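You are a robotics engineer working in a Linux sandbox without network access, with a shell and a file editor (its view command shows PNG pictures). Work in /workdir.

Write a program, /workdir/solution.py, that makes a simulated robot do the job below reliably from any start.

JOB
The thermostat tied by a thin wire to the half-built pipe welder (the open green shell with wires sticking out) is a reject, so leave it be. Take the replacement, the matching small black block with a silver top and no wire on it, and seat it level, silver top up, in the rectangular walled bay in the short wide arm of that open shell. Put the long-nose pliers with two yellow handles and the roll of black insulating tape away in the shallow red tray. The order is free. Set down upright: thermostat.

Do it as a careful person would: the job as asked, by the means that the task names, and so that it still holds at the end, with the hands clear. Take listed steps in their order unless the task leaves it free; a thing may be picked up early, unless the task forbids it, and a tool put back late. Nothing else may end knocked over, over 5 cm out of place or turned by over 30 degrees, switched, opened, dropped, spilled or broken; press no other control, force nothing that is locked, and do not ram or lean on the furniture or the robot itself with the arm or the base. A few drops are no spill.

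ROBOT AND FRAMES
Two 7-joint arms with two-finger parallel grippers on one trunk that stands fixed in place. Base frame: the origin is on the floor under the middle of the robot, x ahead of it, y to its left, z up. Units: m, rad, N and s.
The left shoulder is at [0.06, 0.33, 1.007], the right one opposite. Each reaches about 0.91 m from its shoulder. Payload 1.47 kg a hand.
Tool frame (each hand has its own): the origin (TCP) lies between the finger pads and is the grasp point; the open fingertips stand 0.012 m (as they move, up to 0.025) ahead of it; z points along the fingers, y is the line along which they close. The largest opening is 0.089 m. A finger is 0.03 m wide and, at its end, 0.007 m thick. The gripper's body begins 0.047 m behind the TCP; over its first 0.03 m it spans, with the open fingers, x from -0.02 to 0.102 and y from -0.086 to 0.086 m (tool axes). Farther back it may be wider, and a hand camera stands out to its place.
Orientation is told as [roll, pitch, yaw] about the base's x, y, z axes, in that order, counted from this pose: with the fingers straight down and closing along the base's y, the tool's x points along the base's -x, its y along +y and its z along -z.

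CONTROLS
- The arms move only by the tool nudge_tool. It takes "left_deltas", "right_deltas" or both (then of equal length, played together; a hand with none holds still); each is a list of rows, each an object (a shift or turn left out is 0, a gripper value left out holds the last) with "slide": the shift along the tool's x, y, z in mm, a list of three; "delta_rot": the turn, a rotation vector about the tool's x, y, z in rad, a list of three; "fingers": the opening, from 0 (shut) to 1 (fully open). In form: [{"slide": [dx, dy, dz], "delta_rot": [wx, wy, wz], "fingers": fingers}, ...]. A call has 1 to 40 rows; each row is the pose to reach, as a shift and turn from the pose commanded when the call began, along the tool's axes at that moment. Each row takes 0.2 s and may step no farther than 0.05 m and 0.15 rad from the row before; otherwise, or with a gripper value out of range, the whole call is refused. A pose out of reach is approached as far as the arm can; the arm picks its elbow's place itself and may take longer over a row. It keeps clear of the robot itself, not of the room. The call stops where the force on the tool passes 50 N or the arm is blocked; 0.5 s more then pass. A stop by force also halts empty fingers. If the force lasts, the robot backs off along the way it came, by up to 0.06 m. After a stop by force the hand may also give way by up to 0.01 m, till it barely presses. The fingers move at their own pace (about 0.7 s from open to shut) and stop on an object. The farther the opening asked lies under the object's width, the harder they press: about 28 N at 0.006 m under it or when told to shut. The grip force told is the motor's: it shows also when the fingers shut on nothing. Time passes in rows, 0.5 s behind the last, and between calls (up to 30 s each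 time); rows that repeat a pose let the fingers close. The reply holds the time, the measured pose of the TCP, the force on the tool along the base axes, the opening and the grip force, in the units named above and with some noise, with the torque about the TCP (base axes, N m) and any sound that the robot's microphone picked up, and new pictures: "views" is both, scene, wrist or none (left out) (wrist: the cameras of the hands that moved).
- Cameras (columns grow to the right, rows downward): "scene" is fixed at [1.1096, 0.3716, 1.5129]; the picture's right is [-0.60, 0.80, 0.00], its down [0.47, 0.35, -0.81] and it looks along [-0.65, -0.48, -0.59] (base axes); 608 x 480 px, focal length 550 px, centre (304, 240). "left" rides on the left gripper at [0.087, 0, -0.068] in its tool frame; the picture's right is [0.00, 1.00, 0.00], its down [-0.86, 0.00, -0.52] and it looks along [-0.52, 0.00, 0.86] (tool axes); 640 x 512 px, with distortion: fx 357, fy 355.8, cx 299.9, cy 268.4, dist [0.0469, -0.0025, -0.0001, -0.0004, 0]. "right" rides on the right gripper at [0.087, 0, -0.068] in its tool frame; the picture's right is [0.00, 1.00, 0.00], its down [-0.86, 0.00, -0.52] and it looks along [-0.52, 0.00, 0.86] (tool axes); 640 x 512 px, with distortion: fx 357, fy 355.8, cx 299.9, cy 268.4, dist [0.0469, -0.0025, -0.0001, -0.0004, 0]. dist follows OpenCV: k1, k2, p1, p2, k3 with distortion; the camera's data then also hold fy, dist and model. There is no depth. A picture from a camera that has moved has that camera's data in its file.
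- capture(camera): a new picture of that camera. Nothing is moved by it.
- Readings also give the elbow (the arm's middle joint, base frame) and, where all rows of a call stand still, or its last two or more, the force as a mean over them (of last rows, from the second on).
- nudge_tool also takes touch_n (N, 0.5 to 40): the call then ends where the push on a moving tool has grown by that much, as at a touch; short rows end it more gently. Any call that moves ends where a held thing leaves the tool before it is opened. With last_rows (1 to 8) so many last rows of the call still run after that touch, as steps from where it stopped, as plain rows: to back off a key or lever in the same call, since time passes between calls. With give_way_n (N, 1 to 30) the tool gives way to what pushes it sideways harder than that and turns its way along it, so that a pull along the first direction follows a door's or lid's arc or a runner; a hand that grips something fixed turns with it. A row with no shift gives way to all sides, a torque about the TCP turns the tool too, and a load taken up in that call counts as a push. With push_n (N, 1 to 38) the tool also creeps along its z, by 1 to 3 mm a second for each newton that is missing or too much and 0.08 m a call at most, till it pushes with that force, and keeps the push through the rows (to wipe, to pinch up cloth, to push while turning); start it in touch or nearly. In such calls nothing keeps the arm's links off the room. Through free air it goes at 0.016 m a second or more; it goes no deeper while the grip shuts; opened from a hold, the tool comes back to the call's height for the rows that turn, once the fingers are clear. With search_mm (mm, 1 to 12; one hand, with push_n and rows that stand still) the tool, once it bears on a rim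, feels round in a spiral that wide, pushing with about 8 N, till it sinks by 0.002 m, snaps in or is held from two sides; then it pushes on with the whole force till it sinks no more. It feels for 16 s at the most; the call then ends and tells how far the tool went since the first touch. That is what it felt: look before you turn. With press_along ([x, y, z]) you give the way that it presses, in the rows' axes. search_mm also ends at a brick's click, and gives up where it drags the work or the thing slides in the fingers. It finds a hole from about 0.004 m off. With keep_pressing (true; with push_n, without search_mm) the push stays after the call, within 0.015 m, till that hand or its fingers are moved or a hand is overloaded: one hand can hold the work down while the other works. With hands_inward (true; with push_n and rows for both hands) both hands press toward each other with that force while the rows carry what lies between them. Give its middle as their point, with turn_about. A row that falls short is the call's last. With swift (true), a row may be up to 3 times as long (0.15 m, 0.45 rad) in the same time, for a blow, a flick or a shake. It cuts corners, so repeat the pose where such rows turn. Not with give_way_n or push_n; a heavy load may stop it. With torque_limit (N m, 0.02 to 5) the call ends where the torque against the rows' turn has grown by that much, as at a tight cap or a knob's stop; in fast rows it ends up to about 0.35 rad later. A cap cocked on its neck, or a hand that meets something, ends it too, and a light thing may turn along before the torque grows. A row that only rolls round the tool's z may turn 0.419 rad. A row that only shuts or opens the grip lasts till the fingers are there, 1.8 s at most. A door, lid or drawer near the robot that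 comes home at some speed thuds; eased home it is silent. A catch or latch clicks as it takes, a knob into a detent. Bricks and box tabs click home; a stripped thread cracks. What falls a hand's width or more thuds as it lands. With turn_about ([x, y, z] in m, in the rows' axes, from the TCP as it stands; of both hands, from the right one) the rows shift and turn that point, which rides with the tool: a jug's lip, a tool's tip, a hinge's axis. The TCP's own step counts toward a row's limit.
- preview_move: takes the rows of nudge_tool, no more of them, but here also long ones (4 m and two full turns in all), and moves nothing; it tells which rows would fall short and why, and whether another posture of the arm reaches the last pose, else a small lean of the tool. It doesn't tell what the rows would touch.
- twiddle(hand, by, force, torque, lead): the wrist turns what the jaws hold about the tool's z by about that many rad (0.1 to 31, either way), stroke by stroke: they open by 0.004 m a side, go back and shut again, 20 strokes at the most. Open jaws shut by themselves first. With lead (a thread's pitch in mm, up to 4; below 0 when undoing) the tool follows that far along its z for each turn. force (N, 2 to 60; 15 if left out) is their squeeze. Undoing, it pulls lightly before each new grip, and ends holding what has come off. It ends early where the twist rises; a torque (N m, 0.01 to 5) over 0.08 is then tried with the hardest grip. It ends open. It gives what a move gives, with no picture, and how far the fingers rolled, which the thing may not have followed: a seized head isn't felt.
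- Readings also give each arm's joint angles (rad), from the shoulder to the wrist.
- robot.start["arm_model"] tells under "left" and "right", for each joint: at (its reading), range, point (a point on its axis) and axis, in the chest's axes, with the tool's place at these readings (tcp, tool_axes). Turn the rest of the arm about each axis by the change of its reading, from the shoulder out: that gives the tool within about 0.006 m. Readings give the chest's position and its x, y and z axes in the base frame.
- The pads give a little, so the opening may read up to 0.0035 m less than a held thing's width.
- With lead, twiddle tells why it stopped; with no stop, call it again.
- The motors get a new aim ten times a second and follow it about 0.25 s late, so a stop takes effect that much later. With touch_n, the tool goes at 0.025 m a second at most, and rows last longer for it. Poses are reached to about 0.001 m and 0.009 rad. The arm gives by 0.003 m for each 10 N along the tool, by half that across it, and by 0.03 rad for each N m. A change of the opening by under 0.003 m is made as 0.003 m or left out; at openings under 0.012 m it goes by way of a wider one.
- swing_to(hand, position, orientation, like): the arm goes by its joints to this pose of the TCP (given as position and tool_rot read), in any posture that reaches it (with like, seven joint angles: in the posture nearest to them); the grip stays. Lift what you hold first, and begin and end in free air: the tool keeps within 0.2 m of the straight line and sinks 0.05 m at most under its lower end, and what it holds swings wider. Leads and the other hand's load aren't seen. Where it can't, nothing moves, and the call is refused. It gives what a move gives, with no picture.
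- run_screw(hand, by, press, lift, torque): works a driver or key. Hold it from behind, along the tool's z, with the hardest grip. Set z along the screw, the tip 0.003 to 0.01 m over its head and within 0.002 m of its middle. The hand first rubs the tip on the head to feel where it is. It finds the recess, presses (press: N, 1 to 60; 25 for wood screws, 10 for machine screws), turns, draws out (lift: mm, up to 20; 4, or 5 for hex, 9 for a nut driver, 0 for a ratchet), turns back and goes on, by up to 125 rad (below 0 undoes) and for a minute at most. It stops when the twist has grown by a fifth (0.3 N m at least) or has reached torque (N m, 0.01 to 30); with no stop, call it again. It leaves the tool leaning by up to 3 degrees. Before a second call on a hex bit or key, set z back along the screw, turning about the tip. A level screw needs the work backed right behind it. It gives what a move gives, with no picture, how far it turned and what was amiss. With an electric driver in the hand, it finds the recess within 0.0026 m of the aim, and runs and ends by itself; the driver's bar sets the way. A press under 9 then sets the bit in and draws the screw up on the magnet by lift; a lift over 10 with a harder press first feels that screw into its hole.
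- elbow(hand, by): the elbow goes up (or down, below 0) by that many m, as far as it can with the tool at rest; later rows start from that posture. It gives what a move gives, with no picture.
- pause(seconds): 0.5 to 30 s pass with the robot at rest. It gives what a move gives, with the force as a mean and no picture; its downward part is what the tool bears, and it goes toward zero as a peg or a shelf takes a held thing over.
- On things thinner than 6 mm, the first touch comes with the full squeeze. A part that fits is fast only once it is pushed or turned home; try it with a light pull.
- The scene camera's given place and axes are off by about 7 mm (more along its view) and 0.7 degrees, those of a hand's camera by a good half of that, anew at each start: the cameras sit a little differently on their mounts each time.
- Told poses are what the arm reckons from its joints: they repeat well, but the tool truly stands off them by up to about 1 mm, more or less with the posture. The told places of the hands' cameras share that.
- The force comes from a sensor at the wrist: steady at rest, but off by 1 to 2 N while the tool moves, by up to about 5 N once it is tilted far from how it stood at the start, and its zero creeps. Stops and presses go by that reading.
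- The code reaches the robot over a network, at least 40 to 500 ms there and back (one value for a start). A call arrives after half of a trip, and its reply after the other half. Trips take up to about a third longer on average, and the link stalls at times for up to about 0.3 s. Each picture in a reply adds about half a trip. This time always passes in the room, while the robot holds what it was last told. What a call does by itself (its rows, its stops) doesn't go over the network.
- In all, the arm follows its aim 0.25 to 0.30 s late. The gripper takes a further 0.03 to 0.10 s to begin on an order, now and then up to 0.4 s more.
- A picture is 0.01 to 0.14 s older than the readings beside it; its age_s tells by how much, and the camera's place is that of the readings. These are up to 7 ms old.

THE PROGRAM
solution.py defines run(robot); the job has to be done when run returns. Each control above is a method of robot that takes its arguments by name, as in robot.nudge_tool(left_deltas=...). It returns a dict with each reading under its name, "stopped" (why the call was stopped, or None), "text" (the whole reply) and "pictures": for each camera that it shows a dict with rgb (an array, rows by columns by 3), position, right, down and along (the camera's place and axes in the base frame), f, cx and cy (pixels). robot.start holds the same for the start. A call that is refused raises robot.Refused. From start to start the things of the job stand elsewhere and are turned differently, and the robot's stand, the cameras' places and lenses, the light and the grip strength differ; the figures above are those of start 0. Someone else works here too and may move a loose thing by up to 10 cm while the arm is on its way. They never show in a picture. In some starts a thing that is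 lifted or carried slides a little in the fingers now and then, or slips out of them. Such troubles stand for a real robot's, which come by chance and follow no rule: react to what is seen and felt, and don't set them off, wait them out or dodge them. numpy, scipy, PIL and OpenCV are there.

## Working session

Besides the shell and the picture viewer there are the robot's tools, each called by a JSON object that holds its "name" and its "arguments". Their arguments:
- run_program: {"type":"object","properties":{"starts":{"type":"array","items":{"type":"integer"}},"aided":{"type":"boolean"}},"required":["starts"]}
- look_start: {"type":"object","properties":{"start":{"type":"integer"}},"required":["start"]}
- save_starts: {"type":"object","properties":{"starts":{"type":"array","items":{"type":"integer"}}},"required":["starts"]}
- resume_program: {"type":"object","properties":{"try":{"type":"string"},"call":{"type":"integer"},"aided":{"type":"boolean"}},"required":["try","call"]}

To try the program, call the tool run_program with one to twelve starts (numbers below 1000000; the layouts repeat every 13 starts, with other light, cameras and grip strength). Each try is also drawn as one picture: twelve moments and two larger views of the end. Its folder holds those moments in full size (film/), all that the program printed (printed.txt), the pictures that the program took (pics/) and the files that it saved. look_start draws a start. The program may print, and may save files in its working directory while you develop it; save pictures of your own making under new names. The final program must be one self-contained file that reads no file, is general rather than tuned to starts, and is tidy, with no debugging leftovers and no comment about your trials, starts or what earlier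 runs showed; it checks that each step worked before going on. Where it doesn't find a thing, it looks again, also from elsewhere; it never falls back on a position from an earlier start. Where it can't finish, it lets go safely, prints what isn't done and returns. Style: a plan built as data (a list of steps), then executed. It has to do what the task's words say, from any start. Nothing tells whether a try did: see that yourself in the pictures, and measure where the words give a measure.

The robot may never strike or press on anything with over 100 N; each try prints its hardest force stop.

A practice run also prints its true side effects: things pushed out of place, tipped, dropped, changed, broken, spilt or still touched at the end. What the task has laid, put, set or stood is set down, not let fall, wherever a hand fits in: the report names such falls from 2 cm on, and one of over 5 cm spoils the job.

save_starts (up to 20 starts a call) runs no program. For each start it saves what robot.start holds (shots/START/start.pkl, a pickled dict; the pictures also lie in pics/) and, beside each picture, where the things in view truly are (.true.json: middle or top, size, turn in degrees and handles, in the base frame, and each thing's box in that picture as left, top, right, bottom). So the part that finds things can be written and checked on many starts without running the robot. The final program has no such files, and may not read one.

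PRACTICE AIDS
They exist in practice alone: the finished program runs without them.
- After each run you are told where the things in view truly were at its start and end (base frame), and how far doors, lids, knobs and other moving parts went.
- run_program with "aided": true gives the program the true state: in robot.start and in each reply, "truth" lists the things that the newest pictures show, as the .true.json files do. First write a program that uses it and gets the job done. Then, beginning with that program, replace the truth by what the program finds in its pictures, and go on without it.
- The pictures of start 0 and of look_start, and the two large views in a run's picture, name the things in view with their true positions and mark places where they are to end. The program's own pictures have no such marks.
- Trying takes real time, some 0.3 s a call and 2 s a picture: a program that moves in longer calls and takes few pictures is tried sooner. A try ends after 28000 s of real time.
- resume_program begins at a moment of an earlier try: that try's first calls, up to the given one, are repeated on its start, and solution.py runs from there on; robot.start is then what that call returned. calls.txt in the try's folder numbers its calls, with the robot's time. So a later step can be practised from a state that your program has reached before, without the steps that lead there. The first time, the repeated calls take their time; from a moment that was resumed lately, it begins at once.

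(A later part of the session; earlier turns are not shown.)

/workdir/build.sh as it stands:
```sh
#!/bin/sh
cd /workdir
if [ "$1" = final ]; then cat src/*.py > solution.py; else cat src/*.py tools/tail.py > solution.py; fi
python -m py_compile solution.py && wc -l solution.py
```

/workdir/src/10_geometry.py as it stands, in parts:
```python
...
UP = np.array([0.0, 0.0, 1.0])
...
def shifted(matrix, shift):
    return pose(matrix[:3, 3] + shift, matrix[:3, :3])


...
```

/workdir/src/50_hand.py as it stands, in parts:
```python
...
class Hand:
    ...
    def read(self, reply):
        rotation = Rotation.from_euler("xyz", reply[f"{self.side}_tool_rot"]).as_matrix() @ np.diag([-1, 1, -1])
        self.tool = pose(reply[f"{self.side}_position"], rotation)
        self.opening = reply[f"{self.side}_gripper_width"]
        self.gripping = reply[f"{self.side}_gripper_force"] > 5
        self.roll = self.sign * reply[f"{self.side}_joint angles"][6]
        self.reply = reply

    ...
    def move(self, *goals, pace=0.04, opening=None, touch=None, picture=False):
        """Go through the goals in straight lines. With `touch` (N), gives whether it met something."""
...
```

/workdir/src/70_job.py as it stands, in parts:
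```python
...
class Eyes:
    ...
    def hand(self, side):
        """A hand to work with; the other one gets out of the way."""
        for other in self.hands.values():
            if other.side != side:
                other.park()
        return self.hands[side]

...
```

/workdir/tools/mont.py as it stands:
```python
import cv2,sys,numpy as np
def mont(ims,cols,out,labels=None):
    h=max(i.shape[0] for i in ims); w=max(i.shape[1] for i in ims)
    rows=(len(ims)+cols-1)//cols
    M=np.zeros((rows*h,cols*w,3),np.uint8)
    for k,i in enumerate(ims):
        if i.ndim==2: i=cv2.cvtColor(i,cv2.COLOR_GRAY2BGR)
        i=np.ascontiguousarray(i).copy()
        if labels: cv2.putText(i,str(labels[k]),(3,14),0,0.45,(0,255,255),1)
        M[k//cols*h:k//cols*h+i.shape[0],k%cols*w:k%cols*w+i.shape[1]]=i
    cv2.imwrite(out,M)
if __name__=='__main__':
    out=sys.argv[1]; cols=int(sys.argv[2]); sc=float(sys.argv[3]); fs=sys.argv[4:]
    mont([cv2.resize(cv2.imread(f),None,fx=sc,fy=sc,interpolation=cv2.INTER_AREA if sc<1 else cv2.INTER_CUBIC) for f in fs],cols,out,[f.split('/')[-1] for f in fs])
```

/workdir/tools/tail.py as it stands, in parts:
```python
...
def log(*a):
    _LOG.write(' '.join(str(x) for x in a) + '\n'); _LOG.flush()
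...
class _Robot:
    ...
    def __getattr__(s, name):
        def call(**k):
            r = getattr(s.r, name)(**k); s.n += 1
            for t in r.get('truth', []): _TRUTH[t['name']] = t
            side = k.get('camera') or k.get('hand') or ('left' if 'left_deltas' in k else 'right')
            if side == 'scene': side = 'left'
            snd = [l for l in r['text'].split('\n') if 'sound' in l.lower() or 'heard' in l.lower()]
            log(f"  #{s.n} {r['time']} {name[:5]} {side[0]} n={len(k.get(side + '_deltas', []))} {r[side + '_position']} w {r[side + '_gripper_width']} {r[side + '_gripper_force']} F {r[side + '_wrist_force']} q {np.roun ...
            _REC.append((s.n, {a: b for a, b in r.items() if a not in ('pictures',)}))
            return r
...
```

```bash
cd /workdir && cat src/50* src/60*
```

```text
# ---------------------------------------------------------------- moving a hand

FINGERS_DOWN = np.diag([1.0, -1.0, -1.0])
WRIST_BACK, WRIST_OFFSET, LONGEST_STRETCH = 0.247, 0.076, 0.638
SAFE_HEIGHT = BENCH + 0.10                  # an empty hand travels with its TCP this high or higher
SIGHT = np.array([-np.sin(0.3), 0, np.cos(0.3)])        # a ray of the hand camera well clear of the fingers


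def tool_rotation(facing, lean=0.0):
    """Fingers down with the camera on the `facing` side, then swung toward that side by `lean`."""
    return turn(facing * UP) @ FINGERS_DOWN @ turn((0, lean, 0))


def facing_and_lean(rotation):
    """Splits a tool's turn into the side its camera is on and a tilt about a level axis."""
    axis = np.cross(-UP, rotation[:, 2])
    lean = unit(axis) * np.arctan2(np.linalg.norm(axis), -rotation[2, 2])
    return heading(turn(-lean) @ rotation), lean


class Hand:
    def __init__(self, robot, side):
        self.robot, self.side, self.sign = robot, side, 1 if side == "left" else -1
        self.shoulder = np.array([0.06, 0.33 * self.sign, 1.007])
        self.rest = pose((0.40, 0.45 * self.sign, 1.08), tool_rotation(0.0))
        self.mount, self.mount_support, self.bench_rgb = np.eye(4), 0.0, None
        self.read(robot.start)
        self.aim = self.tool

    def read(self, reply):
        rotation = Rotation.from_euler("xyz", reply[f"{self.side}_tool_rot"]).as_matrix() @ np.diag([-1, 1, -1])
        self.tool = pose(reply[f"{self.side}_position"], rotation)
        self.opening = reply[f"{self.side}_gripper_width"]
        self.gripping = reply[f"{self.side}_gripper_force"] > 5
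        self.roll = self.sign * reply[f"{self.side}_joint angles"][6]
        self.reply = reply

    def azimuth(self, point):
        return np.arctan2(point[1] - self.shoulder[1], point[0] - self.shoulder[0])

    def strain(self, tools):
        """The cost of reaching these tool poses: infinite past the arm's length or the wrist's stop."""
        back = np.einsum("...ji,...j->...i", tools[..., :3, :3], self.shoulder - tools[..., :3, 3])
        stretch = np.hypot(back[..., 2] + WRIST_BACK, np.hypot(back[..., 0], back[..., 1]) - WRIST_OFFSET)
        roll = np.abs(np.arctan2(back[..., 1], -back[..., 0]))
        cost = 2 * ramp(stretch, 0.60, LONGEST_STRETCH) + 0.1 * roll ** 2
        return np.where((stretch < LONGEST_STRETCH) & (roll < 2.35), cost, np.inf)

    def between(self, start, goal, shares, roll=0.0):
        """Poses on the way from start to goal, turning the way round that the wrist allows."""
        ends = []
        for tool, near in ((start, roll), (goal, 0.0)):
            facing, lean = facing_and_lean(tool[:3, :3])
            middle = self.azimuth(tool[:3, 3]) + near
            ends.append(np.r_[tool[:3, 3], middle + wrapped(facing - middle), lean])
        return np.array([pose(point[:3], turn(point[4:]) @ tool_rotation(point[3]))
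                         for point in ends[0] + np.outer(shares, ends[1] - ends[0])])

    def rows(self, start, goal, pace, roll):
        """Poses of evenly spaced rows, at most `pace` apart and turning no faster than fits that."""
        step = difference(*self.between(start, goal, (0, 0.01), roll))
        count = int(100 * max(np.linalg.norm(step[:3]) / pace, np.linalg.norm(step[3:]) / min(0.13, 0.02 + 4 * pace))) + 1
        return list(self.between(start, goal, np.arange(1, count + 1) / count, roll))

    def move(self, *goals, pace=0.04, opening=None, touch=None, picture=False):
        """Go through the goals in straight lines. With `touch` (N), gives whether it met something."""
        path = self.rows(self.aim, goals[0], pace, self.roll)
        for start, goal in zip(goals, goals[1:]):
            path += self.rows(start, goal, pace, 0.0)
        path += path[-1:] if picture else []
        while path:
            part, path = path[:40], path[40:]
            steps = [difference(self.aim, tool) for tool in part]
            rows = [{"slide": (step[:3] / MM).tolist(), "delta_rot": step[3:].tolist()} for step in steps]
            if opening is not None:
                rows[0]["fingers"] = min(opening / FULL_OPENING, 1.0)
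            options = {"touch_n": touch} if touch else {}
            if picture and not path:
                options["views"] = "wrist"
            self.read(self.robot.nudge_tool(**{f"{self.side}_deltas": rows}, **options))
            miss, stopped = difference(part[-1], self.tool), self.reply["stopped"]
            self.aim = self.tool
            if stopped and touch and "force" in stopped:
                return True
            if stopped or np.linalg.norm(miss[:3]) > 0.006:
                raise Trouble(f"the {self.side} arm {stopped or 'did not get there'}")
            self.aim = nudged(part[-1], 0.35 * miss)        # readings scatter around the pose commanded
        return False

    def grip(self, opening):
        rows = [{"fingers": min(opening / FULL_OPENING, 1.0)}]
        self.read(self.robot.nudge_tool(**{f"{self.side}_deltas": rows}))

    def rise(self):
        """Take the hand straight up from among the things."""
        if self.aim[2, 3] < SAFE_HEIGHT - 0.02:
            self.move(shifted(self.aim, (SAFE_HEIGHT - 0.015 - self.aim[2, 3]) * UP), pace=0.015)

    def travel(self, goal, **options):
        """Take the empty hand up, across and down to a pose."""
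        self.rise()
        drop = min(SAFE_HEIGHT, self.aim[2, 3]) - goal[2, 3]
        self.move(*([shifted(goal, drop * UP)] if drop > 0 else []), goal, **options)

    def park(self):
        if apart(self.aim, self.rest) > 0.02:
            self.travel(self.rest)

    def view(self):
        """What the hand's camera shows now; the fingers in it tell where the camera sits."""
        picture = self.reply["pictures"].get(self.side) or self.robot.capture(camera=self.side)["pictures"][self.side]
        view = View(picture, self.mount, self.opening, self.bench_rgb)
        self.bench_rgb = view.bench_rgb
        return view

    def look(self, target, distance, lean=0.28):
        """Look at a point from about that far, as steeply from above as the arm allows."""
        for farther, more in product((0, 0.08, 0.2), np.arange(0, 0.6, 0.06)):
            rotation = tool_rotation(self.azimuth(target), lean + more)
            tool = pose(target - rotation @ (CAMERA_ON_TOOL[:3, 3] + (distance + farther) * SIGHT), rotation)
            if self.strain(tool) < 1.0:
                break
        else:
            raise Trouble(f"the {self.side} hand cannot look that far")
        self.travel(tool, opening=0.036, picture=True)
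        if self.mount_support < 0.75:
            mount, support = camera_mount(self.reply["pictures"][self.side], self.opening)
            if support > max(0.55, self.mount_support):
                self.mount, self.mount_support = mount, support
        return self.view()


# ---------------------------------------------------------------- grasps, and the room they need

HOVER = 0.05                                # a grasp or place must be in reach this much higher, too
SMALLEST_GAP, EASY_GAP = 0.001, 0.006
RELEASE = 0.004                             # how much wider than a thing the fingers open to leave it


def gripper_points(opening):
    """Points on the fingers, just inside them, on their links and on the gripper's body, in the tool frame."""
    tip, half = fingertip(opening) / MM, opening / 2 / MM
    points = [(x, half + y, tip) for x in (-16, 0, 16) for y in (-3.5, 0, 3.5, 7)]
    points += [(x, half + y, tip - z) for x, y in ((-16, 0), (-16, 7), (-9, 14), (0, 10.5), (9, 14), (16, 7), (16, 0))
               for z in (9, 22, 36)]
    points += [(x, half + y, tip - z) for x in (-14, 14) for y, z in ((28, 55), (44, 73))]
    points += [(-20, 0, -47), (-20, 45, -47), (102, 20, -47)]
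    return np.vstack([points, np.multiply(points, (1, -1, 1))]) * MM


def placed(poses, points):
    """The points as they lie at each of the poses."""
    return points @ np.swapaxes(poses[..., :3, :3], -1, -2) + poses[..., None, :3, 3]


def tightness(gaps):
    return np.where(gaps < SMALLEST_GAP, np.inf, 8 * ramp(gaps, EASY_GAP, 0) ** 2)


def grown(mask, cells):
    return cv2.dilate(mask.astype(np.float32), np.ones((2 * cells + 1,) * 2, np.uint8))


def shrunk(mask, cells):
    return 1 - grown(1 - mask, cells)


@dataclass(eq=False)
class Grasp:
    tool: np.ndarray        # the tool's pose in the thing's frame
    pads: np.ndarray        # the point of the thing between the pads
    width: float            # of the thing there
    squeezed: float         # the opening while it is held
    opening: float          # the opening to come down with
    cost: float
    lift: float             # how high it can raise the thing


def grasp(x, facing, lean, low, middle, width, squeezed, play, cost, lift=0.1):
    """A grasp (mm) with the fingers' lowest corner at `low` and the pads centred on (x, 0, middle)."""
    sine, cosine, rise = abs(np.sin(lean)), np.cos(lean), middle - low
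    rear = -16 * cosine - rise * sine / cosine
    front = min(-16 * cosine + rise * cosine / max(sine, 1e-6), 16 * cosine - (rise - 32 * sine) * sine / cosine)
    tips = ((x, 0, low + 16 * sine) - np.sign(lean) * (rear + front) / 2 * bearing(facing)) * MM
    rotation = tool_rotation(facing, lean)
    return Grasp(pose(tips - fingertip(squeezed * MM) * rotation[:, 2], rotation), np.array([x, 0, middle]) * MM,
                 width * MM, squeezed * MM, (width + 2 * play) * MM, cost + 14 * lean ** 2 + 4 / play, lift)


GRASPS = {
    THERMOSTAT: [grasp(0, 0, 0, low, 15.5, 22.8, 22.8, play, cost)
                 for low, cost in ((11, 0), (13, 4)) for play in (3, 7)],
    TAPE: [grasp(0, 0, lean, low, (low + 19) / 2, 62, 62, play, cost)
           for lean in np.arange(0, 1.0, 0.11) for low, cost in ((3, 0), (8.5, 0.5)) for play in (3.5, 8)],
    PLIERS: [grasp(x, facing, lean, 1.5, 6, 47, 32, play, cost)
             for x, cost in ((-55, 0), (-63, 0), (-47, 0.5), (-72, 1), (-82, 3)) for facing in (0, np.pi)
             for lean in (-0.12, 0, 0.12, 0.24, 0.36, 0.48) for play in (3, 7)]}
ROUGH_GRASPS = {                            # good only for taking a thing to a better spot on the bench
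    THERMOSTAT: [grasp(0, facing, lean, 4, 14, width, width, 5, 1)
                 for facing, width in ((0, 22.8), (np.pi / 2, 31)) for lean in (0, 0.2, 0.4, 0.6)],
    TAPE: [],
    PLIERS: [grasp(x, facing, lean, 1.5, 5, 18, 18, play, 2, lift=0.006)
             for x in (-2, 4) for facing in (0, np.pi) for lean in (-0.12, 0, 0.15, 0.3, 0.45) for play in (2, 5)]}
BODIES = {kind: flat(spaced(edge, 48)) for kind, edge in (
    (THERMOSTAT, rectangle(16.5, 11.3)), (TAPE, arc(31)),
    (PLIERS, PLIERS_SIDE[:-2] + [(60, 7), (60, -7)] + mirrored(PLIERS_SIDE[:-2])[::-1] + PLIERS_SIDE[:1]))}


def alike(kind, where):
    """All poses in which the thing lies just as it does at `where`."""
    yaws = np.arange(0, 2 * np.pi - 1e-6, kind.period or np.pi / 12)
    return where[..., None, :, :] @ np.array([flat_pose(0, 0, 0, yaw) for yaw in yaws])


class Surroundings:
    """What a thing on its way has to keep clear of: the other known things, and what pictures show."""

    def __init__(self, known, kind, goal, views):
        self.grid, self.solids = Grid((known[kind] + known[goal])[:3, 3] / 2, 0.4, MM), []
        own, shell, bare, clutter, welders = (self.grid.blank() for _ in range(5))
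        for other, where in known.items():
            for polygon, height in other.solids:
                mask = self.grid.drawn(moved(where, flat(polygon, height / 2)))
                if other is kind:
                    own += mask
                else:
                    self.solids.append(self.layer(mask, moved(where, flat(polygon, height))[:, 2].max()))
                    shell += mask * (other is SHELL)
        for view in views:
            pixels = view.pixels(self.grid.points(BENCH + 0.004))
            clear = sample(view.clear, pixels) > 0.99
            empty = sample(np.maximum(view.colour("bench"), view.colour("red")), pixels) > 0.4
            bare, clutter = np.where(clear, empty, bare), np.where(clear, ~empty, clutter)
            pixels = view.pixels(self.grid.points(BENCH + 0.03))
            welders = np.where(sample(view.clear, pixels) > 0.99, sample(view.colour("green"), pixels), welders)
        own = grown(own, 7) > 0
        self.solids.append(self.layer(grown(shrunk(welders * (grown(shell, 20) == 0), 8), 9), BENCH + 0.042))
        self.clutter = [self.layer(grown(shrunk(clutter * ~own, 1), 1), BENCH + 0.007)]
        self.not_bare = [self.layer(shrunk(1 - np.maximum(bare, own), 2), BENCH + 0.007)]

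    @staticmethod
    def layer(mask, top):
        return cv2.distanceTransform((mask < 0.5).astype(np.uint8), cv2.DIST_L2, 5) * MM, top

    def gaps(self, layers, poses, points):
        """For each pose, how near its points come to those layers."""
        points = placed(poses, points)
        cells = np.round(self.grid.cells(points)).astype(int).clip(0, self.grid.count - 1)
        index = cells[..., 1] * self.grid.count + cells[..., 0]
        return np.min([np.hypot(distance.take(index), np.maximum(points[..., 2] - top, 0)).min(axis=-1)
                       for distance, top in layers], axis=0)

    def cost(self, poses, points):
        return tightness(self.gaps(self.solids, poses, points)) + 2 * ramp(self.gaps(self.clutter, poses, points), 0.003, 0)

    def hand_cost(self, hand, tools, opening):
        """The cost of having the tool at each of these poses."""
        costs = hand.strain(pose(HOVER * UP) @ tools)
        fine = np.isfinite(costs)
        costs[fine] += self.cost(tools[fine], gripper_points(opening))
        return costs

    def clear_height(self, poses, points):
        """The height at which a thing passes over all that lies along these poses."""
        poses = poses.copy()
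        for height in BENCH + np.arange(0.02, 0.07, 0.002):
            poses[:, 2, 3] = height
            if self.gaps(self.solids, poses, points).min() > 0.007:
                break
        return height


@dataclass(eq=False)
class Transfer:
    kind: Kind
    hand: Hand
    grasp: Grasp
    start: np.ndarray       # the thing's pose before
    place: np.ndarray       # and after
    goal: object
    room: Surroundings
    cost: float
    held: np.ndarray = None     # the thing's pose in the tool frame, once it is in the fingers


def best_transfer(hand, room, kind, grasps, goal, known):
    """The cheapest way for a hand to take a thing to the goal, or None."""
    starts, best = alike(kind, known[kind]), None
    picks = [(option.cost + room.hand_cost(hand, starts @ option.tool, option.opening), option) for option in grasps]
    picks = sorted((pick for pick in picks if np.isfinite(pick[0].min())), key=lambda pick: pick[0].min())
    places, place_costs = goal.places(hand, room, kind, known) if picks else ([], [])
    for costs, option in picks if len(places) else []:
        hopeful = costs.min() + place_costs < (best.cost if best else np.inf)
        if hopeful.any():
            ends = alike(kind, places[hopeful])
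            totals = costs.min() + place_costs[hopeful, None] + goal.hand_cost(hand, room, ends, option)
            if totals.min() < (best.cost if best else np.inf):
                place = ends.reshape(-1, 4, 4)[totals.argmin()]
                best = Transfer(kind, hand, option, starts[costs.argmin()], place, goal, room, totals.min())
    return best


# ---------------------------------------------------------------- where things go

class Goal:
    kind = None             # the thing that receives
    early = 0.008           # a touch no farther than this above the place counts as having arrived

    def hand_cost(self, hand, room, places, option):
        return room.hand_cost(hand, places @ option.tool, option.width + RELEASE)

    def fitting_grasps(self, hand, room, kind, known):
        """The grasps with which a thing can be put here, each with the cost of doing so."""
        places, costs = self.places(hand, room, kind, known)
        rated = [(option, np.min(costs[:, None] + self.hand_cost(hand, room, alike(kind, places), option), initial=np.inf))
                 for option in GRASPS[kind]]
        return [(option, option.cost + cost) for option, cost in rated if np.isfinite(cost)]

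    def way_in(self, place, known):
        """The thing's poses on its way down to the place."""
        return [place @ pose(0.035 * UP), place @ pose(0.01 * UP)]


class Bay(Goal):
    """The thermostat's place in the shell."""
    kind, early = SHELL, 0.003
    SEAT = flat_pose(0, 0, 0.002, np.pi / 2)

    def places(self, hand, room, kind, known):
        return (known[SHELL] @ self.SEAT)[None], np.zeros(1)

    def way_in(self, place, known):
        """Come down beside the wire that crosses the bay and push it aside, just over the ribs."""
        beside = known[SHELL][:3, :3] @ (-0.018, 0, 0)
        return [shifted(place, shift) for shift in (beside + 0.036 * UP, beside + 0.012 * UP, 0.012 * UP)]

    def holds(self, kind, known):
        inside = inverse(known[SHELL] @ self.SEAT) @ known[kind]
        return bool(np.all(np.abs(inside[:3, 3]) < (0.005, 0.0035, 0.004))
                    and tilt(inside) < 0.08 and abs(wrapped(heading(inside), np.pi)) < 0.2)


class Tray(Goal):
    """Places in the tray: the pliers lie corner to corner, the tape beside their jaws."""
    kind = TRAY
    FLOOR, INSIDE = 0.002, np.array([0.063, 0.083])

    def free_places(self, room, kind, known):
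        if kind is PLIERS:
            yaws = [quarter + side * angle for quarter in (np.pi / 2, -np.pi / 2) for side in (1, -1)
                    for angle in np.radians(np.arange(25, 38, 2))]
            middle, spans, step = pose((0.024, 0, 0)), (0.018, 0.006, 0), 0.0015
        else:
            yaws, middle, spans, step = [0.0], np.eye(4), (0.028, 0.048, 0), 0.002
        places = poses_around(known[TRAY] @ pose(self.FLOOR * UP), spans, step, np.outer(yaws, UP)) @ middle
        inside = np.abs(placed(inverse(known[TRAY]) @ places, BODIES[kind])[..., :2]) < self.INSIDE
        places = places[inside.all(axis=(1, 2))]
        costs = room.cost(places, BODIES[kind])
        return places[np.isfinite(costs)], costs[np.isfinite(costs)]

    def crowding(self, hand, room, tapes, known):
        """The cost of laying the pliers down afterwards, with the tape at each of these poses."""
        places, costs = self.free_places(room, PLIERS, known)
        options = [option for option in GRASPS[PLIERS][::2] if np.isfinite(hand.strain(known[PLIERS] @ option.tool))]
        best = np.full(len(tapes), 40.0)
        if options and len(places):
            totals = costs + np.array([option.cost + self.hand_cost(hand, room, places, option) for option in options])
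            for place, cost, choice in zip(places, totals.min(axis=0), totals.argmin(axis=0)):
                if np.isfinite(cost):
                    fingers = moved(options[choice].tool, gripper_points(options[choice].width + RELEASE))
                    taken = moved(place, np.vstack([BODIES[PLIERS], fingers[fingers[:, 2] < 0.022]]))
                    gaps = np.linalg.norm(tapes[:, None, :2, 3] - taken[:, :2], axis=-1).min(axis=1) - 0.032
                    best = np.minimum(best, cost + tightness(gaps))
        return best

    def places(self, hand, room, kind, known):
        places, costs = self.free_places(room, kind, known)
        if kind is TAPE and PLIERS in known and not self.holds(PLIERS, known):
            costs = costs + self.crowding(hand, room, places, known)
        order = np.argsort(costs)[:300]
        return places[order], costs[order]

    def holds(self, kind, known):
        points = moved(inverse(known[TRAY]) @ known[kind], flat(kind.solids[0][0]))
        return bool(np.all(np.abs(points[:, :2]) < self.INSIDE + 0.003) and points[:, 2].max() < 0.015)


class Bench(Goal):
    """A free spot nearby at which the hand `taker` gets one of the rated `grasps` on the thing.

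    The bench surely extends between the points in `ground`, where things were seen to lie.
    """

    def __init__(self, taker, grasps, ground):
        self.taker, self.grasps, self.ground = taker, grasps, cv2.convexHull(np.float32(ground)[:, :2] / MM)

    def places(self, hand, room, kind, known):
        here = flat_pose(*known[kind][:2, 3], BENCH, heading(known[kind]))
        places = poses_around(here, (0.16, 0.16, 0), 0.008)
        places = places[[cv2.pointPolygonTest(self.ground, place[:2, 3] / MM, True) > -10 for place in places]]
        places = places[room.gaps(room.solids + room.not_bare, places, BODIES[kind]) > 0.003]
        if kind is PLIERS:                  # they are drawn along the bench, so the way has to be free
            way = here + np.linspace(0.1, 1, 10)[:, None, None] * (places - here)[:, None]
            places = places[room.gaps(room.solids, way, 0.9 * BODIES[kind]).min(axis=1) > SMALLEST_GAP]
        costs = np.min([cost + room.hand_cost(self.taker, alike(kind, places) @ option.tool, option.opening)
                        for option, cost in self.grasps], axis=(0, 2))
        return places, costs + 20 * np.linalg.norm(places[:, :3, 3] - here[:3, 3], axis=1)
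```

```bash
cd /workdir && cat src/70*; cat tools/dev.py tools/x.py
```

```text
# ---------------------------------------------------------------- knowing where things are

KINDS = (SHELL, TRAY, PLIERS, TAPE, THERMOSTAT)
CLOSE_LOOKS = {THERMOSTAT: (0, 0.18), SHELL: (0, 0.20), TAPE: (0, 0.22), PLIERS: (-0.04, 0.24), TRAY: (0, 0.27)}    # aim, distance
WIDE_LOOKS = [("right", (0.73, -0.28), 0.52, 0.55), ("left", (0.68, 0.10), 0.45, 0.5),
              ("right", (0.62, -0.10), 0.32, 0.3), ("right", (0.62, -0.42), 0.32, 0.3),
              ("right", (0.85, -0.45), 0.34, 0.6), ("right", (0.85, -0.12), 0.34, 0.6),
              ("left", (0.62, 0.25), 0.32, 0.3), ("left", (0.82, 0.15), 0.34, 0.55)]      # hand, aim, distance, lean
LIKELY, SURE = 0.45, 0.68                   # qualities of a sighting
WIRE_REACH, WIRE = 0.17, 0.18               # how far from the bay the reject can lie; how brightly its wire shows


class Eyes:
    """Keeps track of the things on the bench."""

    def __init__(self, robot):
        self.hands = {side: Hand(robot, side) for side in ("left", "right")}
        self.known, self.ground, self.views, self.fresh = {}, [], [], None

    def hand(self, side):
        """A hand to work with; the other one gets out of the way."""
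        for other in self.hands.values():
            if other.side != side:
                other.park()
        return self.hands[side]

    def nearest(self, where, side):
        """The hand to look with: the given one unless the other is much nearer."""
        return min(self.hands, key=lambda other: apart(pose(self.hands[other].shoulder), where) - 0.22 * (other == side))

    def note(self, kind, where):
        self.known[kind] = where
        self.ground.append(where[:3, 3])

    def resting(self, where):
        """The pose in which a thing would rest there: on the bench, or on the tray's floor."""
        if TRAY in self.known:
            inside = inverse(self.known[TRAY]) @ where
            if np.all(np.abs(inside[:2, 3]) < Tray.INSIDE):
                return self.known[TRAY] @ flat_pose(*inside[:2, 3], Tray.FLOOR, heading(inside))
        return flat_pose(*where[:2, 3], BENCH, heading(where))

    def spot(self, view, kind, centre, radius, least, loose=None):
        found = sightings(view, kind, centre, radius, 8 if kind is THERMOSTAT and radius > 0.2 else 3,
                          levelled if kind is TRAY else self.resting, loose)
        return [sighting for sighting in found if sighting.quality > least]

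    def may_be_reject(self, kind, where):
        return kind is THERMOSTAT and (SHELL not in self.known or 0.02 < apart(where, self.known[SHELL]) < WIRE_REACH)

    def wide_look(self, side, aim, distance, lean):
        self.fresh = None
        return self.hand(side).look(np.array([*aim, BENCH]), distance, lean)

    def survey(self):
        for look in WIDE_LOOKS[:2]:
            self.views.append(self.wide_look(*look))
            for kind in (kind for kind in KINDS if kind not in self.known):
                for sighting in self.spot(self.views[-1], kind, look[1], 0.36, SURE):
                    if kind not in self.known and not self.may_be_reject(kind, sighting.pose):
                        self.note(kind, sighting.pose)

    def hints(self, kind, side):
        """Places worth a close look: where the thing was last, then what wider looks suggest."""
        looks = sorted(WIDE_LOOKS, key=lambda look: look[0] != side)
        if kind in self.known:
            last = self.known[kind]
            yield last
            looks.insert(0, (self.nearest(last, side), last[:2, 3], 0.34, 0.3))
        for look in looks:
            found = [sighting.pose for sighting in self.spot(self.wide_look(*look), kind, look[1], 0.36, LIKELY)]
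            yield from sorted(found, key=lambda where: self.may_be_reject(kind, where))[:3]

    def close_look(self, kind, hint, side):
        """A picture from straight above a thing; the last one serves if nothing was touched since."""
        aim = hint @ pose((CLOSE_LOOKS[kind][0], 0, 0))
        if self.fresh is None or apart(self.fresh, aim) > 0.06:
            view = self.hand(self.nearest(aim, side)).look(np.array([*aim[:2, 3], BENCH + 0.015]), CLOSE_LOOKS[kind][1])
            self.views, self.fresh = self.views[:2] + self.views[2:][-2:] + [view], aim
        return self.views[-1]

    def inspect(self, kind, hint, side, loose):
        """The thing's pose if a close look shows it at or near the hint."""
        for _ in range(3):
            view = self.close_look(kind, hint, side)
            found = [sighting for sighting in self.spot(view, kind, hint[:3, 3], 0.13, LIKELY, loose)
                     if not (self.may_be_reject(kind, sighting.pose) and wire_strength(view, sighting.pose) > WIRE)]
            if not found:
                return None
            best = max(found, key=lambda sighting: sighting.quality + 0.15 * (apart(sighting.pose, hint) < 0.025))
            if apart(best.pose, hint) < 0.025:
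                return best.pose if best.quality > SURE else None
            hint, self.fresh = best.pose, None
        return None

    def locate(self, kind, side, loose=None):
        """Find a thing with a close look, and bring its neighbours in that picture up to date."""
        for hint in self.hints(kind, side):
            where = self.inspect(kind, hint, side, loose)
            if where is not None:
                self.note(kind, where)
                for other, last in self.known.items():
                    if other not in (kind, SHELL) and apart(last, where) < 0.17:
                        for sighting in self.spot(self.views[-1], other, last[:3, 3], 0.012, 0.8)[:1]:
                            self.known[other] = sighting.pose
                return
        self.known.pop(kind, None)
        raise Trouble(f"the {kind.name} is nowhere to be seen")


# ---------------------------------------------------------------- moving things

TOUCH = 4.0                                 # N
STEADY = (4, 0.08)                          # how far a thing just seen may seem to have moved: mm, rad
ANY_LIE = (0.003, 0.08)                     # a thing that was put down need not lie level: m, rad
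TRIES, ROUNDS = 4, 4


class Job(Eyes):

    def __init__(self, robot):
        super().__init__(robot)
        self.transfers = 0

    def choose(self, kind, goal, hand):
        """The transfer that takes a thing to its goal or, where there is none, one that makes way for it."""
        room = Surroundings(self.known, kind, goal.kind, self.views)
        plan = best_transfer(hand, room, kind, GRASPS[kind], goal, self.known)
        if plan:
            return plan
        grasps = goal.fitting_grasps(hand, room, kind, self.known)
        if not grasps and kind is PLIERS and TAPE in self.known and goal.holds(TAPE, self.known):
            return self.choose(TAPE, goal, hand)
        plans = [best_transfer(helper, room, kind, ROUGH_GRASPS[kind], Bench(hand, grasps, self.ground), self.known)
                 for helper in self.hands.values() if grasps]
        if not any(plans):
            raise Trouble(f"there is no way to move the {kind.name}")
        return min(filter(None, plans), key=lambda plan: plan.cost)

    def pick(self, plan):
        hand, option, name = self.hand(plan.hand.side), plan.grasp, plan.kind.name
        tool = plan.start @ option.tool
        hand.travel(shifted(tool, 0.03 * UP - 0.025 * tool[:3, 2]), opening=option.opening, picture=True)
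        where, support = fit_thing(hand.view(), plan.kind, plan.start, STEADY, least=0.4)
        if support < 0.5 or apart(where, plan.start) > 0.004:
            raise Trouble(f"the {name} is no longer where it was")
        plan.start, tool = where, where @ option.tool
        hand.move(shifted(tool, 0.03 * UP), pace=0.015)
        if hand.move(tool, pace=0.005, touch=TOUCH) and hand.tool[2, 3] > tool[2, 3] + 0.003:
            raise Trouble(f"the fingers met something beside the {name}")
        hand.grip(0.0)
        if abs(hand.opening - option.squeezed) > 0.004:
            raise Trouble(f"the fingers did not close on the {name}")
        plan.held = inverse(option.tool)
        plan.held[::2, 3] = (inverse(hand.tool) @ where)[::2, 3]

    def check_grip(self, plan):
        """See how the thing sits in the fingers now. Gives the picture with the thing left out."""
        view = plan.hand.view()
        where, support = fit_held(view, plan.kind, view.tool @ plan.held, plan.grasp.pads)
        if support < 0.4 or not self.holding(plan):
            raise Trouble(f"the {plan.kind.name} has slipped in the fingers")
        plan.held = inverse(view.tool) @ where
        for polygon, height in plan.kind.solids:
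            view.hide(moved(where, np.vstack([flat(polygon), flat(polygon, height)])))
        return view

    @staticmethod
    def holding(plan):
        return plan.held is not None and plan.hand.gripping and plan.hand.opening > 0.008

    def check_place(self, plan, view):
        """See that the receiving thing is still there and that the fingers fit in as they grip now."""
        kind, hand = plan.goal.kind, plan.hand
        tool = plan.place @ inverse(plan.held)
        if plan.room.gaps(plan.room.solids, tool, gripper_points(hand.opening)) == 0 or np.isinf(hand.strain(tool)):
            raise Trouble(f"the {plan.kind.name} has slid too far in the fingers")
        where, support = fit_thing(view, kind, self.known[kind], STEADY, least=0.3)
        if support < 0.5 or apart(where, self.known[kind]) > 0.005:
            raise Trouble(f"the {kind.name} is no longer where it was")
        return where @ inverse(self.known[kind]) @ plan.place

    def cross(self, plan, target):
        """Lift the thing just over what is in its way; gives the tool's pose at that height over `target`."""
        hand, tool = plan.hand, target @ inverse(plan.held)
        way = hand.between(hand.aim, tool, np.linspace(0, 1, 60), hand.roll) @ plan.held
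        height = max(plan.room.clear_height(way, BODIES[plan.kind]), target[2, 3], way[0, 2, 3])
        height = min(height, plan.start[2, 3] + plan.grasp.lift)
        hand.move(shifted(hand.aim, (height - way[0, 2, 3]) * UP), pace=0.008)
        return shifted(target, (height - target[2, 3]) * UP)

    def set_down(self, plan, place, way):
        """Lower the thing along `way` until it touches. Gives how far above its place that was."""
        hand, grip = plan.hand, inverse(plan.held)
        if not hand.move(*[where @ grip for where in way], pace=0.004, touch=TOUCH + 2):
            hand.move(shifted(place, -0.006 * UP) @ grip, pace=0.0015, touch=TOUCH)
        return (hand.tool @ plan.held)[2, 3] - place[2, 3]

    def to_bench(self, plan, place):
        plan.hand.move(self.cross(plan, place) @ inverse(plan.held), pace=0.012)
        self.set_down(plan, place, [shifted(place, 0.008 * UP)])

    def to_goal(self, plan):
        for _ in range(3):
            over = self.cross(plan, plan.goal.way_in(plan.place, self.known)[0])
            self.check_grip(plan)
            plan.hand.move(over @ inverse(plan.held), pace=0.02, picture=True)
            place = self.check_place(plan, self.check_grip(plan))
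            if self.set_down(plan, place, plan.goal.way_in(place, self.known)) < plan.goal.early:
                return
        raise Trouble(f"the {plan.kind.name} does not go down into its place")

    def let_go(self, plan):
        hand = plan.hand
        if plan.held is not None:
            self.known[plan.kind] = hand.tool @ plan.held
        if hand.gripping:
            hand.grip(max(hand.opening, plan.grasp.width) + RELEASE)
        hand.rise()

    def transfer(self, plan):
        """Carry out a transfer; after trouble on the way the thing goes back to where it lay."""
        self.transfers, self.fresh = self.transfers + 1, None
        try:
            self.pick(plan)
            if plan.goal.kind is None:
                self.to_bench(plan, plan.place)
            else:
                self.to_goal(plan)
        except Trouble:
            if self.holding(plan):
                self.to_bench(plan, plan.start)
            raise
        finally:
            self.let_go(plan)

    def attempt(self, step):
        """Look, and act on what is seen, until the step is seen to be done. Gives whether it is."""
        for left in range(TRIES, -1, -1):
            try:
                self.locate(step.goal.kind, step.side)
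                arrived = step.thing in self.known and apart(self.known[step.thing], self.known[step.goal.kind]) < 0.07
                self.locate(step.thing, step.side, ANY_LIE if arrived else None)
                if step.goal.holds(step.thing, self.known):
                    return True
                plan = self.choose(step.thing, step.goal, self.hands[step.side])
            except Trouble as trouble:
                print(f"{step.text}: {trouble}")
                return False
            try:
                if left:
                    self.transfer(plan)
            except Trouble as trouble:
                print(f"{step.text}: {trouble}; looking again")
        return False


# ---------------------------------------------------------------- the plan

@dataclass
class Step:
    text: str
    thing: Kind
    goal: Goal
    side: str


PLAN = [
    Step("seat the spare thermostat in the shell's bay", THERMOSTAT, Bay(), "left"),
    Step("put the insulating tape in the red tray", TAPE, Tray(), "right"),
    Step("put the long-nose pliers in the red tray", PLIERS, Tray(), "right"),
]


def run(robot):
    """Go through the plan until a whole round finds nothing more to move, then clear the hands."""
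    job, undone = Job(robot), PLAN
    job.survey()
    for _ in range(ROUNDS):
        transfers = job.transfers
        undone = [step for step in PLAN if not job.attempt(step)]
        if job.transfers == transfers:
            break
    for hand in job.hands.values():
        hand.park()
    for step in PLAN:
        print("NOT DONE:" if step in undone else "done:", step.text)
import sys,glob,pickle,json,numpy as np,cv2
sys.path.insert(0,'/workdir/tools')
from mont import mont
np.set_printoptions(precision=2,suppress=True,linewidth=170)
for f in sorted(glob.glob('/workdir/src/*.py')): exec(compile(open(f).read(),f,'exec'))
def data(s,run='006'):
    T,D=pickle.load(open(f'/workdir/runs/{run}_start{s}/data.pkl','rb')); return T,dict(D)
def shot(s): return pickle.load(open(f'/workdir/shots/{s}/start.pkl','rb'))
def draw(view,outline,where,sc=3,pad=25,gamma=1.0,size=None,color=(255,0,255)):
    px=view.pixels(moved(where,outline[:,:3])); lo=px.min(0)-pad; hi=px.max(0)+pad
    if size: c=(lo+hi)/2; lo=c-np.array(size)/2/sc; hi=c+np.array(size)/2/sc
    M=np.array([[sc,0,-lo[0]*sc],[0,sc,-lo[1]*sc]],float)
    im=cv2.warpAffine((255*(view.rgb[:,:,::-1]/255)**gamma).astype(np.uint8),M,tuple(np.round((hi-lo)*sc).astype(int).tolist()),flags=cv2.INTER_CUBIC)
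    for u in (px-lo)*sc: cv2.circle(im,(int(u[0]*8),int(u[1]*8)),8,color,-1,cv2.LINE_AA,3)
    return im
def vec(M): return np.r_[M[:3,3]*1000,Rotation.from_matrix(M[:3,:3]).as_rotvec()*1000]
_g,_M=pickle.load(open('/workdir/view/fing.pkl','rb'))
def mount_of(M): 
    C=CAMERA_ON_TOOL
    return inverse(C)@inverse(nudged(np.eye(4),np.array(M)*MM))@C
def views(s,tag,D=None,run='006'):
    D=D or data(s,run)[1]; r=D[tag]
    c=[k for k in r['pictures'] if k!='scene'][0]
    return View(r['pictures'][c],mount_of(_M[(s,c)]),r[c+'_gripper_width'])
def truth(r,name):
    for t in r['truth']:
        if t['name']==name: return t
def orth(view,where,z,lo,hi,res=0.2):
    a=np.arange(lo[0],hi[0],res); b=np.arange(lo[1],hi[1],res); A,B=np.meshgrid(a,b)
    return sample(view.rgb,view.pixels(moved(where,np.stack([A,B,np.full(A.shape,z)],-1)*MM)))[::-1,:,::-1]
def ticks(im,lo,hi,res=0.2,step=10,dots=True):
    im=np.ascontiguousarray(im.clip(0,255).astype(np.uint8)); H=im.shape[0]
    for a in range(int(np.ceil(lo[0]/step))*step,int(hi[0]),step):
        c=int(round((a-lo[0])/res)); cv2.putText(im,str(a),(c-8,12),0,0.35,(0,255,255),1)
        for b in range(int(np.ceil(lo[1]/step))*step,int(hi[1]),step):
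            r=H-1-int(round((b-lo[1])/res)); cv2.putText(im,str(b),(0,r+4),0,0.35,(0,255,255),1)
            if dots: cv2.circle(im,(c,r),1,(255,0,255),-1)
    return im
def true_pose(T,kind):
    try:
        if kind is THERMOSTAT: t=T['spare thermostat']; return flat_pose(*t['centre'][:2],.8,np.radians(t['yaw']))@pose((-.0012,0,0))
        if kind is SHELL: t=T['thermostat bay of the half-built welder']; return flat_pose(*t['top'][:2],.8,np.radians(t['yaw']+90))
        if kind is PLIERS: return flat_pose(*T['long-nose pliers moving arm']['pivot'][:2],.8,np.radians(T['long-nose pliers']['yaw']+180))
        if kind is TAPE: t=T['insulating tape']; return flat_pose(*t['centre'][:2],t['centre'][2]-.0095,0)
        if kind is TRAY: t=T['thermostat tray']; return flat_pose(*t['centre'][:2],t['centre'][2]-.015,np.radians(t['yaw']))
    except KeyError: return None
def err(p,t,kind):
    d=(p[:3,3]-t[:3,3])*1000
    return np.r_[d,np.degrees(wrapped(heading(p)-heading(t),kind.period)) if kind.period else 0]
_R=pickle.load(open('/workdir/view/mounts.pkl','rb'))
def views(s,tag,D=None,run='006'):
    D=D or data(s,run)[1]; r=D[tag]
    c=[k for k in r['pictures'] if k!='scene'][0]; sv='survey'+c[0].upper()
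    return View(r['pictures'][c],_R[s,c,sv][0],r[c+'_gripper_width'],View(D[sv]['pictures'][c]).bench_rgb)
from dev import *
from PIL import Image
def load(run,name):
    p=json.load(open(f'/workdir/runs/{run}/pics/{name}.json')); p['rgb']=np.array(Image.open(f'/workdir/runs/{run}/pics/{name}.png').convert('RGB')); return p
if __name__=='__main__':
    p=load('005_start0','045_right'); print({k:v for k,v in p.items() if k!='rgb'})
    m,su=camera_mount(p,0.0624); print(vec(m),su)
    v=View(p,m,0.0624); F=sightings(v,PLIERS,(0.56,-0.085),0.08); w=F[0].pose; print(vec(w),F[0].support)
    a=ticks(orth(v,w,8,(-120,-35),(70,35),0.15),(-120,-35),(70,35),0.15)
    p=load('005_start0','050_right'); v2=View(p,m,0.032)
    # held pose: tool at grasp was (0.5209,-0.0932,0.8256)
    t0=v2.tool.copy(); t0[:3,3]=(0.5209,-0.0932,0.8256)
    w2=v2.tool@inverse(t0)@w; print(vec(inverse(v2.tool)@w2))
    b=ticks(orth(v2,w2,8,(-120,-35),(70,35),0.15),(-120,-35),(70,35),0.15)
    cv2.imwrite('view/a.png',np.vstack([a,b]))
```

```bash
cd /workdir && python - <<'E'
import re
p='tools/tail.py'; s=open(p).read()
s=s.replace("""            if side == 'scene': side = 'left'
""","""            if side == 'scene': side = 'left'
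            if name == 'capture':
                log(f'  #{s.n} capture', side, list(r)); return r
""")
open(p,'w').write(s)
p='src/70_job.py'; s=open(p).read()
s=s.replace("""        hand.move(shifted(hand.aim, (height - way[0, 2, 3]) * UP), pace=0.008)
""","""        hand.move(shifted(hand.aim, (height - way[0, 2, 3]) * UP), pace=0.008, picture=True)
""")
open(p,'w').write(s)
E
./build.sh
```

```text
1347 solution.py
```

{"name": "run_program", "arguments": {"starts": [3], "aided": true}}

```text
start 3: the program ran to its end; ended at 477 s after 178 calls; force stops 0; side effects: none; picture: runs/008_start3/film.png
truly, at the start (base frame, m): spare thermostat middle [0.609, -0.002, 0.815], turned 71.0 degrees; thermostat bay of the half-built welder top [0.582, 0.229, 0.802], turned -73.0 degrees; long-nose pliers middle [0.642, -0.078, 0.805], turned -178.0 degrees; thermostat tray middle [0.768, -0.172, 0.817], turned -91.0 degrees; insulating tape middle [0.629, -0.291, 0.809], turned 126.0 degrees; long-nose pliers moving arm middle [0.615, -0.1, 0.805], turned to 0.0 degrees (shut 0.0, open -14.0); cord brown core middle [0.611, 0.207, 0.822]; finished welder flex middle [0.705, -0.346, 0.805]; short red lamp lead middle [0.615, 0.247, 0.826]; short lead sleeve middle [0.619, 0.255, 0.829], turned -23.0 degrees; half-built pipe welder middle [0.589, 0.222, 0.82], turned -73.0 degrees; rubber band middle [0.591, 0.295, 0.822]; long red lamp lead middle [0.652, 0.216, 0.825]; cord blue core middle [0.659, 0.197, 0.823]; bubble wrap middle [0.588, 0.322, 0.82], its own corners [[0.592, 0.369, 0.817], [0.612, 0.295, 0.827], [0.63, 0.283, 0.826], [0.6, 0.365, 0.809]], 44% lying open; splice sleeve middle [0.668, 0.213, 0.827], turned -23.0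 degrees
truly, at the end (base frame, m): spare thermostat middle [0.58, 0.232, 0.817], turned 105.0 degrees; thermostat bay of the half-built welder top [0.582, 0.229, 0.802], turned -73.0 degrees; long-nose pliers middle [0.711, -0.041, 0.805], turned 140.0 degrees; thermostat tray middle [0.768, -0.172, 0.815], turned -92.0 degrees; insulating tape middle [0.798, -0.195, 0.813], turned 154.0 degrees; bubble wrap middle [0.594, 0.496, 0.813], its own corners [[0.598, 0.451, 0.819], [0.562, 0.519, 0.822], [0.555, 0.514, 0.808], [0.592, 0.451, 0.808]], 39% lying open; wrapped heating plate middle [0.595, 0.504, 0.811], turned 118.0 degrees; taped sheet of dot stickers middle [0.537, 0.41, 0.768], its own corners [[0.527, 0.43, 0.748], [0.527, 0.39, 0.748], [0.548, 0.39, 0.788], [0.548, 0.43, 0.788]], 53% lying open; bubble wrap middle [0.588, 0.322, 0.82], its own corners [[0.592, 0.369, 0.817], [0.612, 0.295, 0.827], [0.63, 0.283, 0.826], [0.6, 0.365, 0.809]], 44% lying open; steel stand foot middle [0.622, 0.423, 0.809], turned -63.0 degrees; rubber band middle [0.591, 0.295, 0.822]; wide sleeve middle [0.643, 0.394, 0.801], turned -33.0 degrees; half-built pipe welder middle [0.589, 0.222, 0.82], turned -73.0 degrees; taped sheet of dot stickers middle [0.532, 0.305, 0.754], its own corners [[0.518, 0.34, 0.72], [0.518, 0.27, 0.72], [0.548, 0.27, 0.788], [0.548, 0.34, 0.788]], 46% lying open; flat heat sink middle [0.668, 0.458, 0.808], turned 36.0 degrees; short lead sleeve middle [0.619, 0.255, 0.829], turned -23.0 degrees
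truly, parts that move: long-nose pliers moving arm turns from 0 (shut) to -14 (open) degrees: 0 at the start, -14 to 0 on the way, 0 at the end; finished welder dial turns from 0 (shut) to 240 (open) degrees: 0 at the start, 0 to 0 on the way, 0 at the end
put the long-nose pliers in the red tray: the fingers did not close on the pliers; looking again
put the long-nose pliers in the red tray: the right arm stopped in row 3 (right hand): the held thing left the tool; the commanded pose is now the measured one; looking again
put the long-nose pliers in the red tray: the right arm did not get there; looking again
put the long-nose pliers in the red tray: the fingers did not close on the pliers; looking again
put the long-nose pliers in the red tray: the right arm did not get there; looking again
put the long-nose pliers in the red tray: the right arm did not get there; looking again
put the long-nose pliers in the red tray: the fingers did not close on the pliers; looking again
put the long-nose pliers in the red tray: the right arm did not get there; looking again
put the long-nose pliers in the red tray: the right arm did not get there; looking again
put the long-nose pliers in the red tray: the fingers did not close on the pliers; looking again
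put the long-nose pliers in the red tray: the fingers did not close on the pliers; looking again
put the long-nose pliers in the red tray: the fingers did not close on the pliers; looking again
put the long-nose pliers in the red tray: the right arm did not get there; looking again
put the long-nose pliers in the red tray: the fingers did not close on the pliers; looking again
put the long-nose pliers in the red tray: the fingers did not close on the pliers; looking again
put the long-nose pliers in the red tray: the right arm did not get there; looking again
done: seat the spare thermostat in the shell's bay
done: put the insulating tape in the red tray
NOT DONE: put the long-nose pliers in the red tray
```

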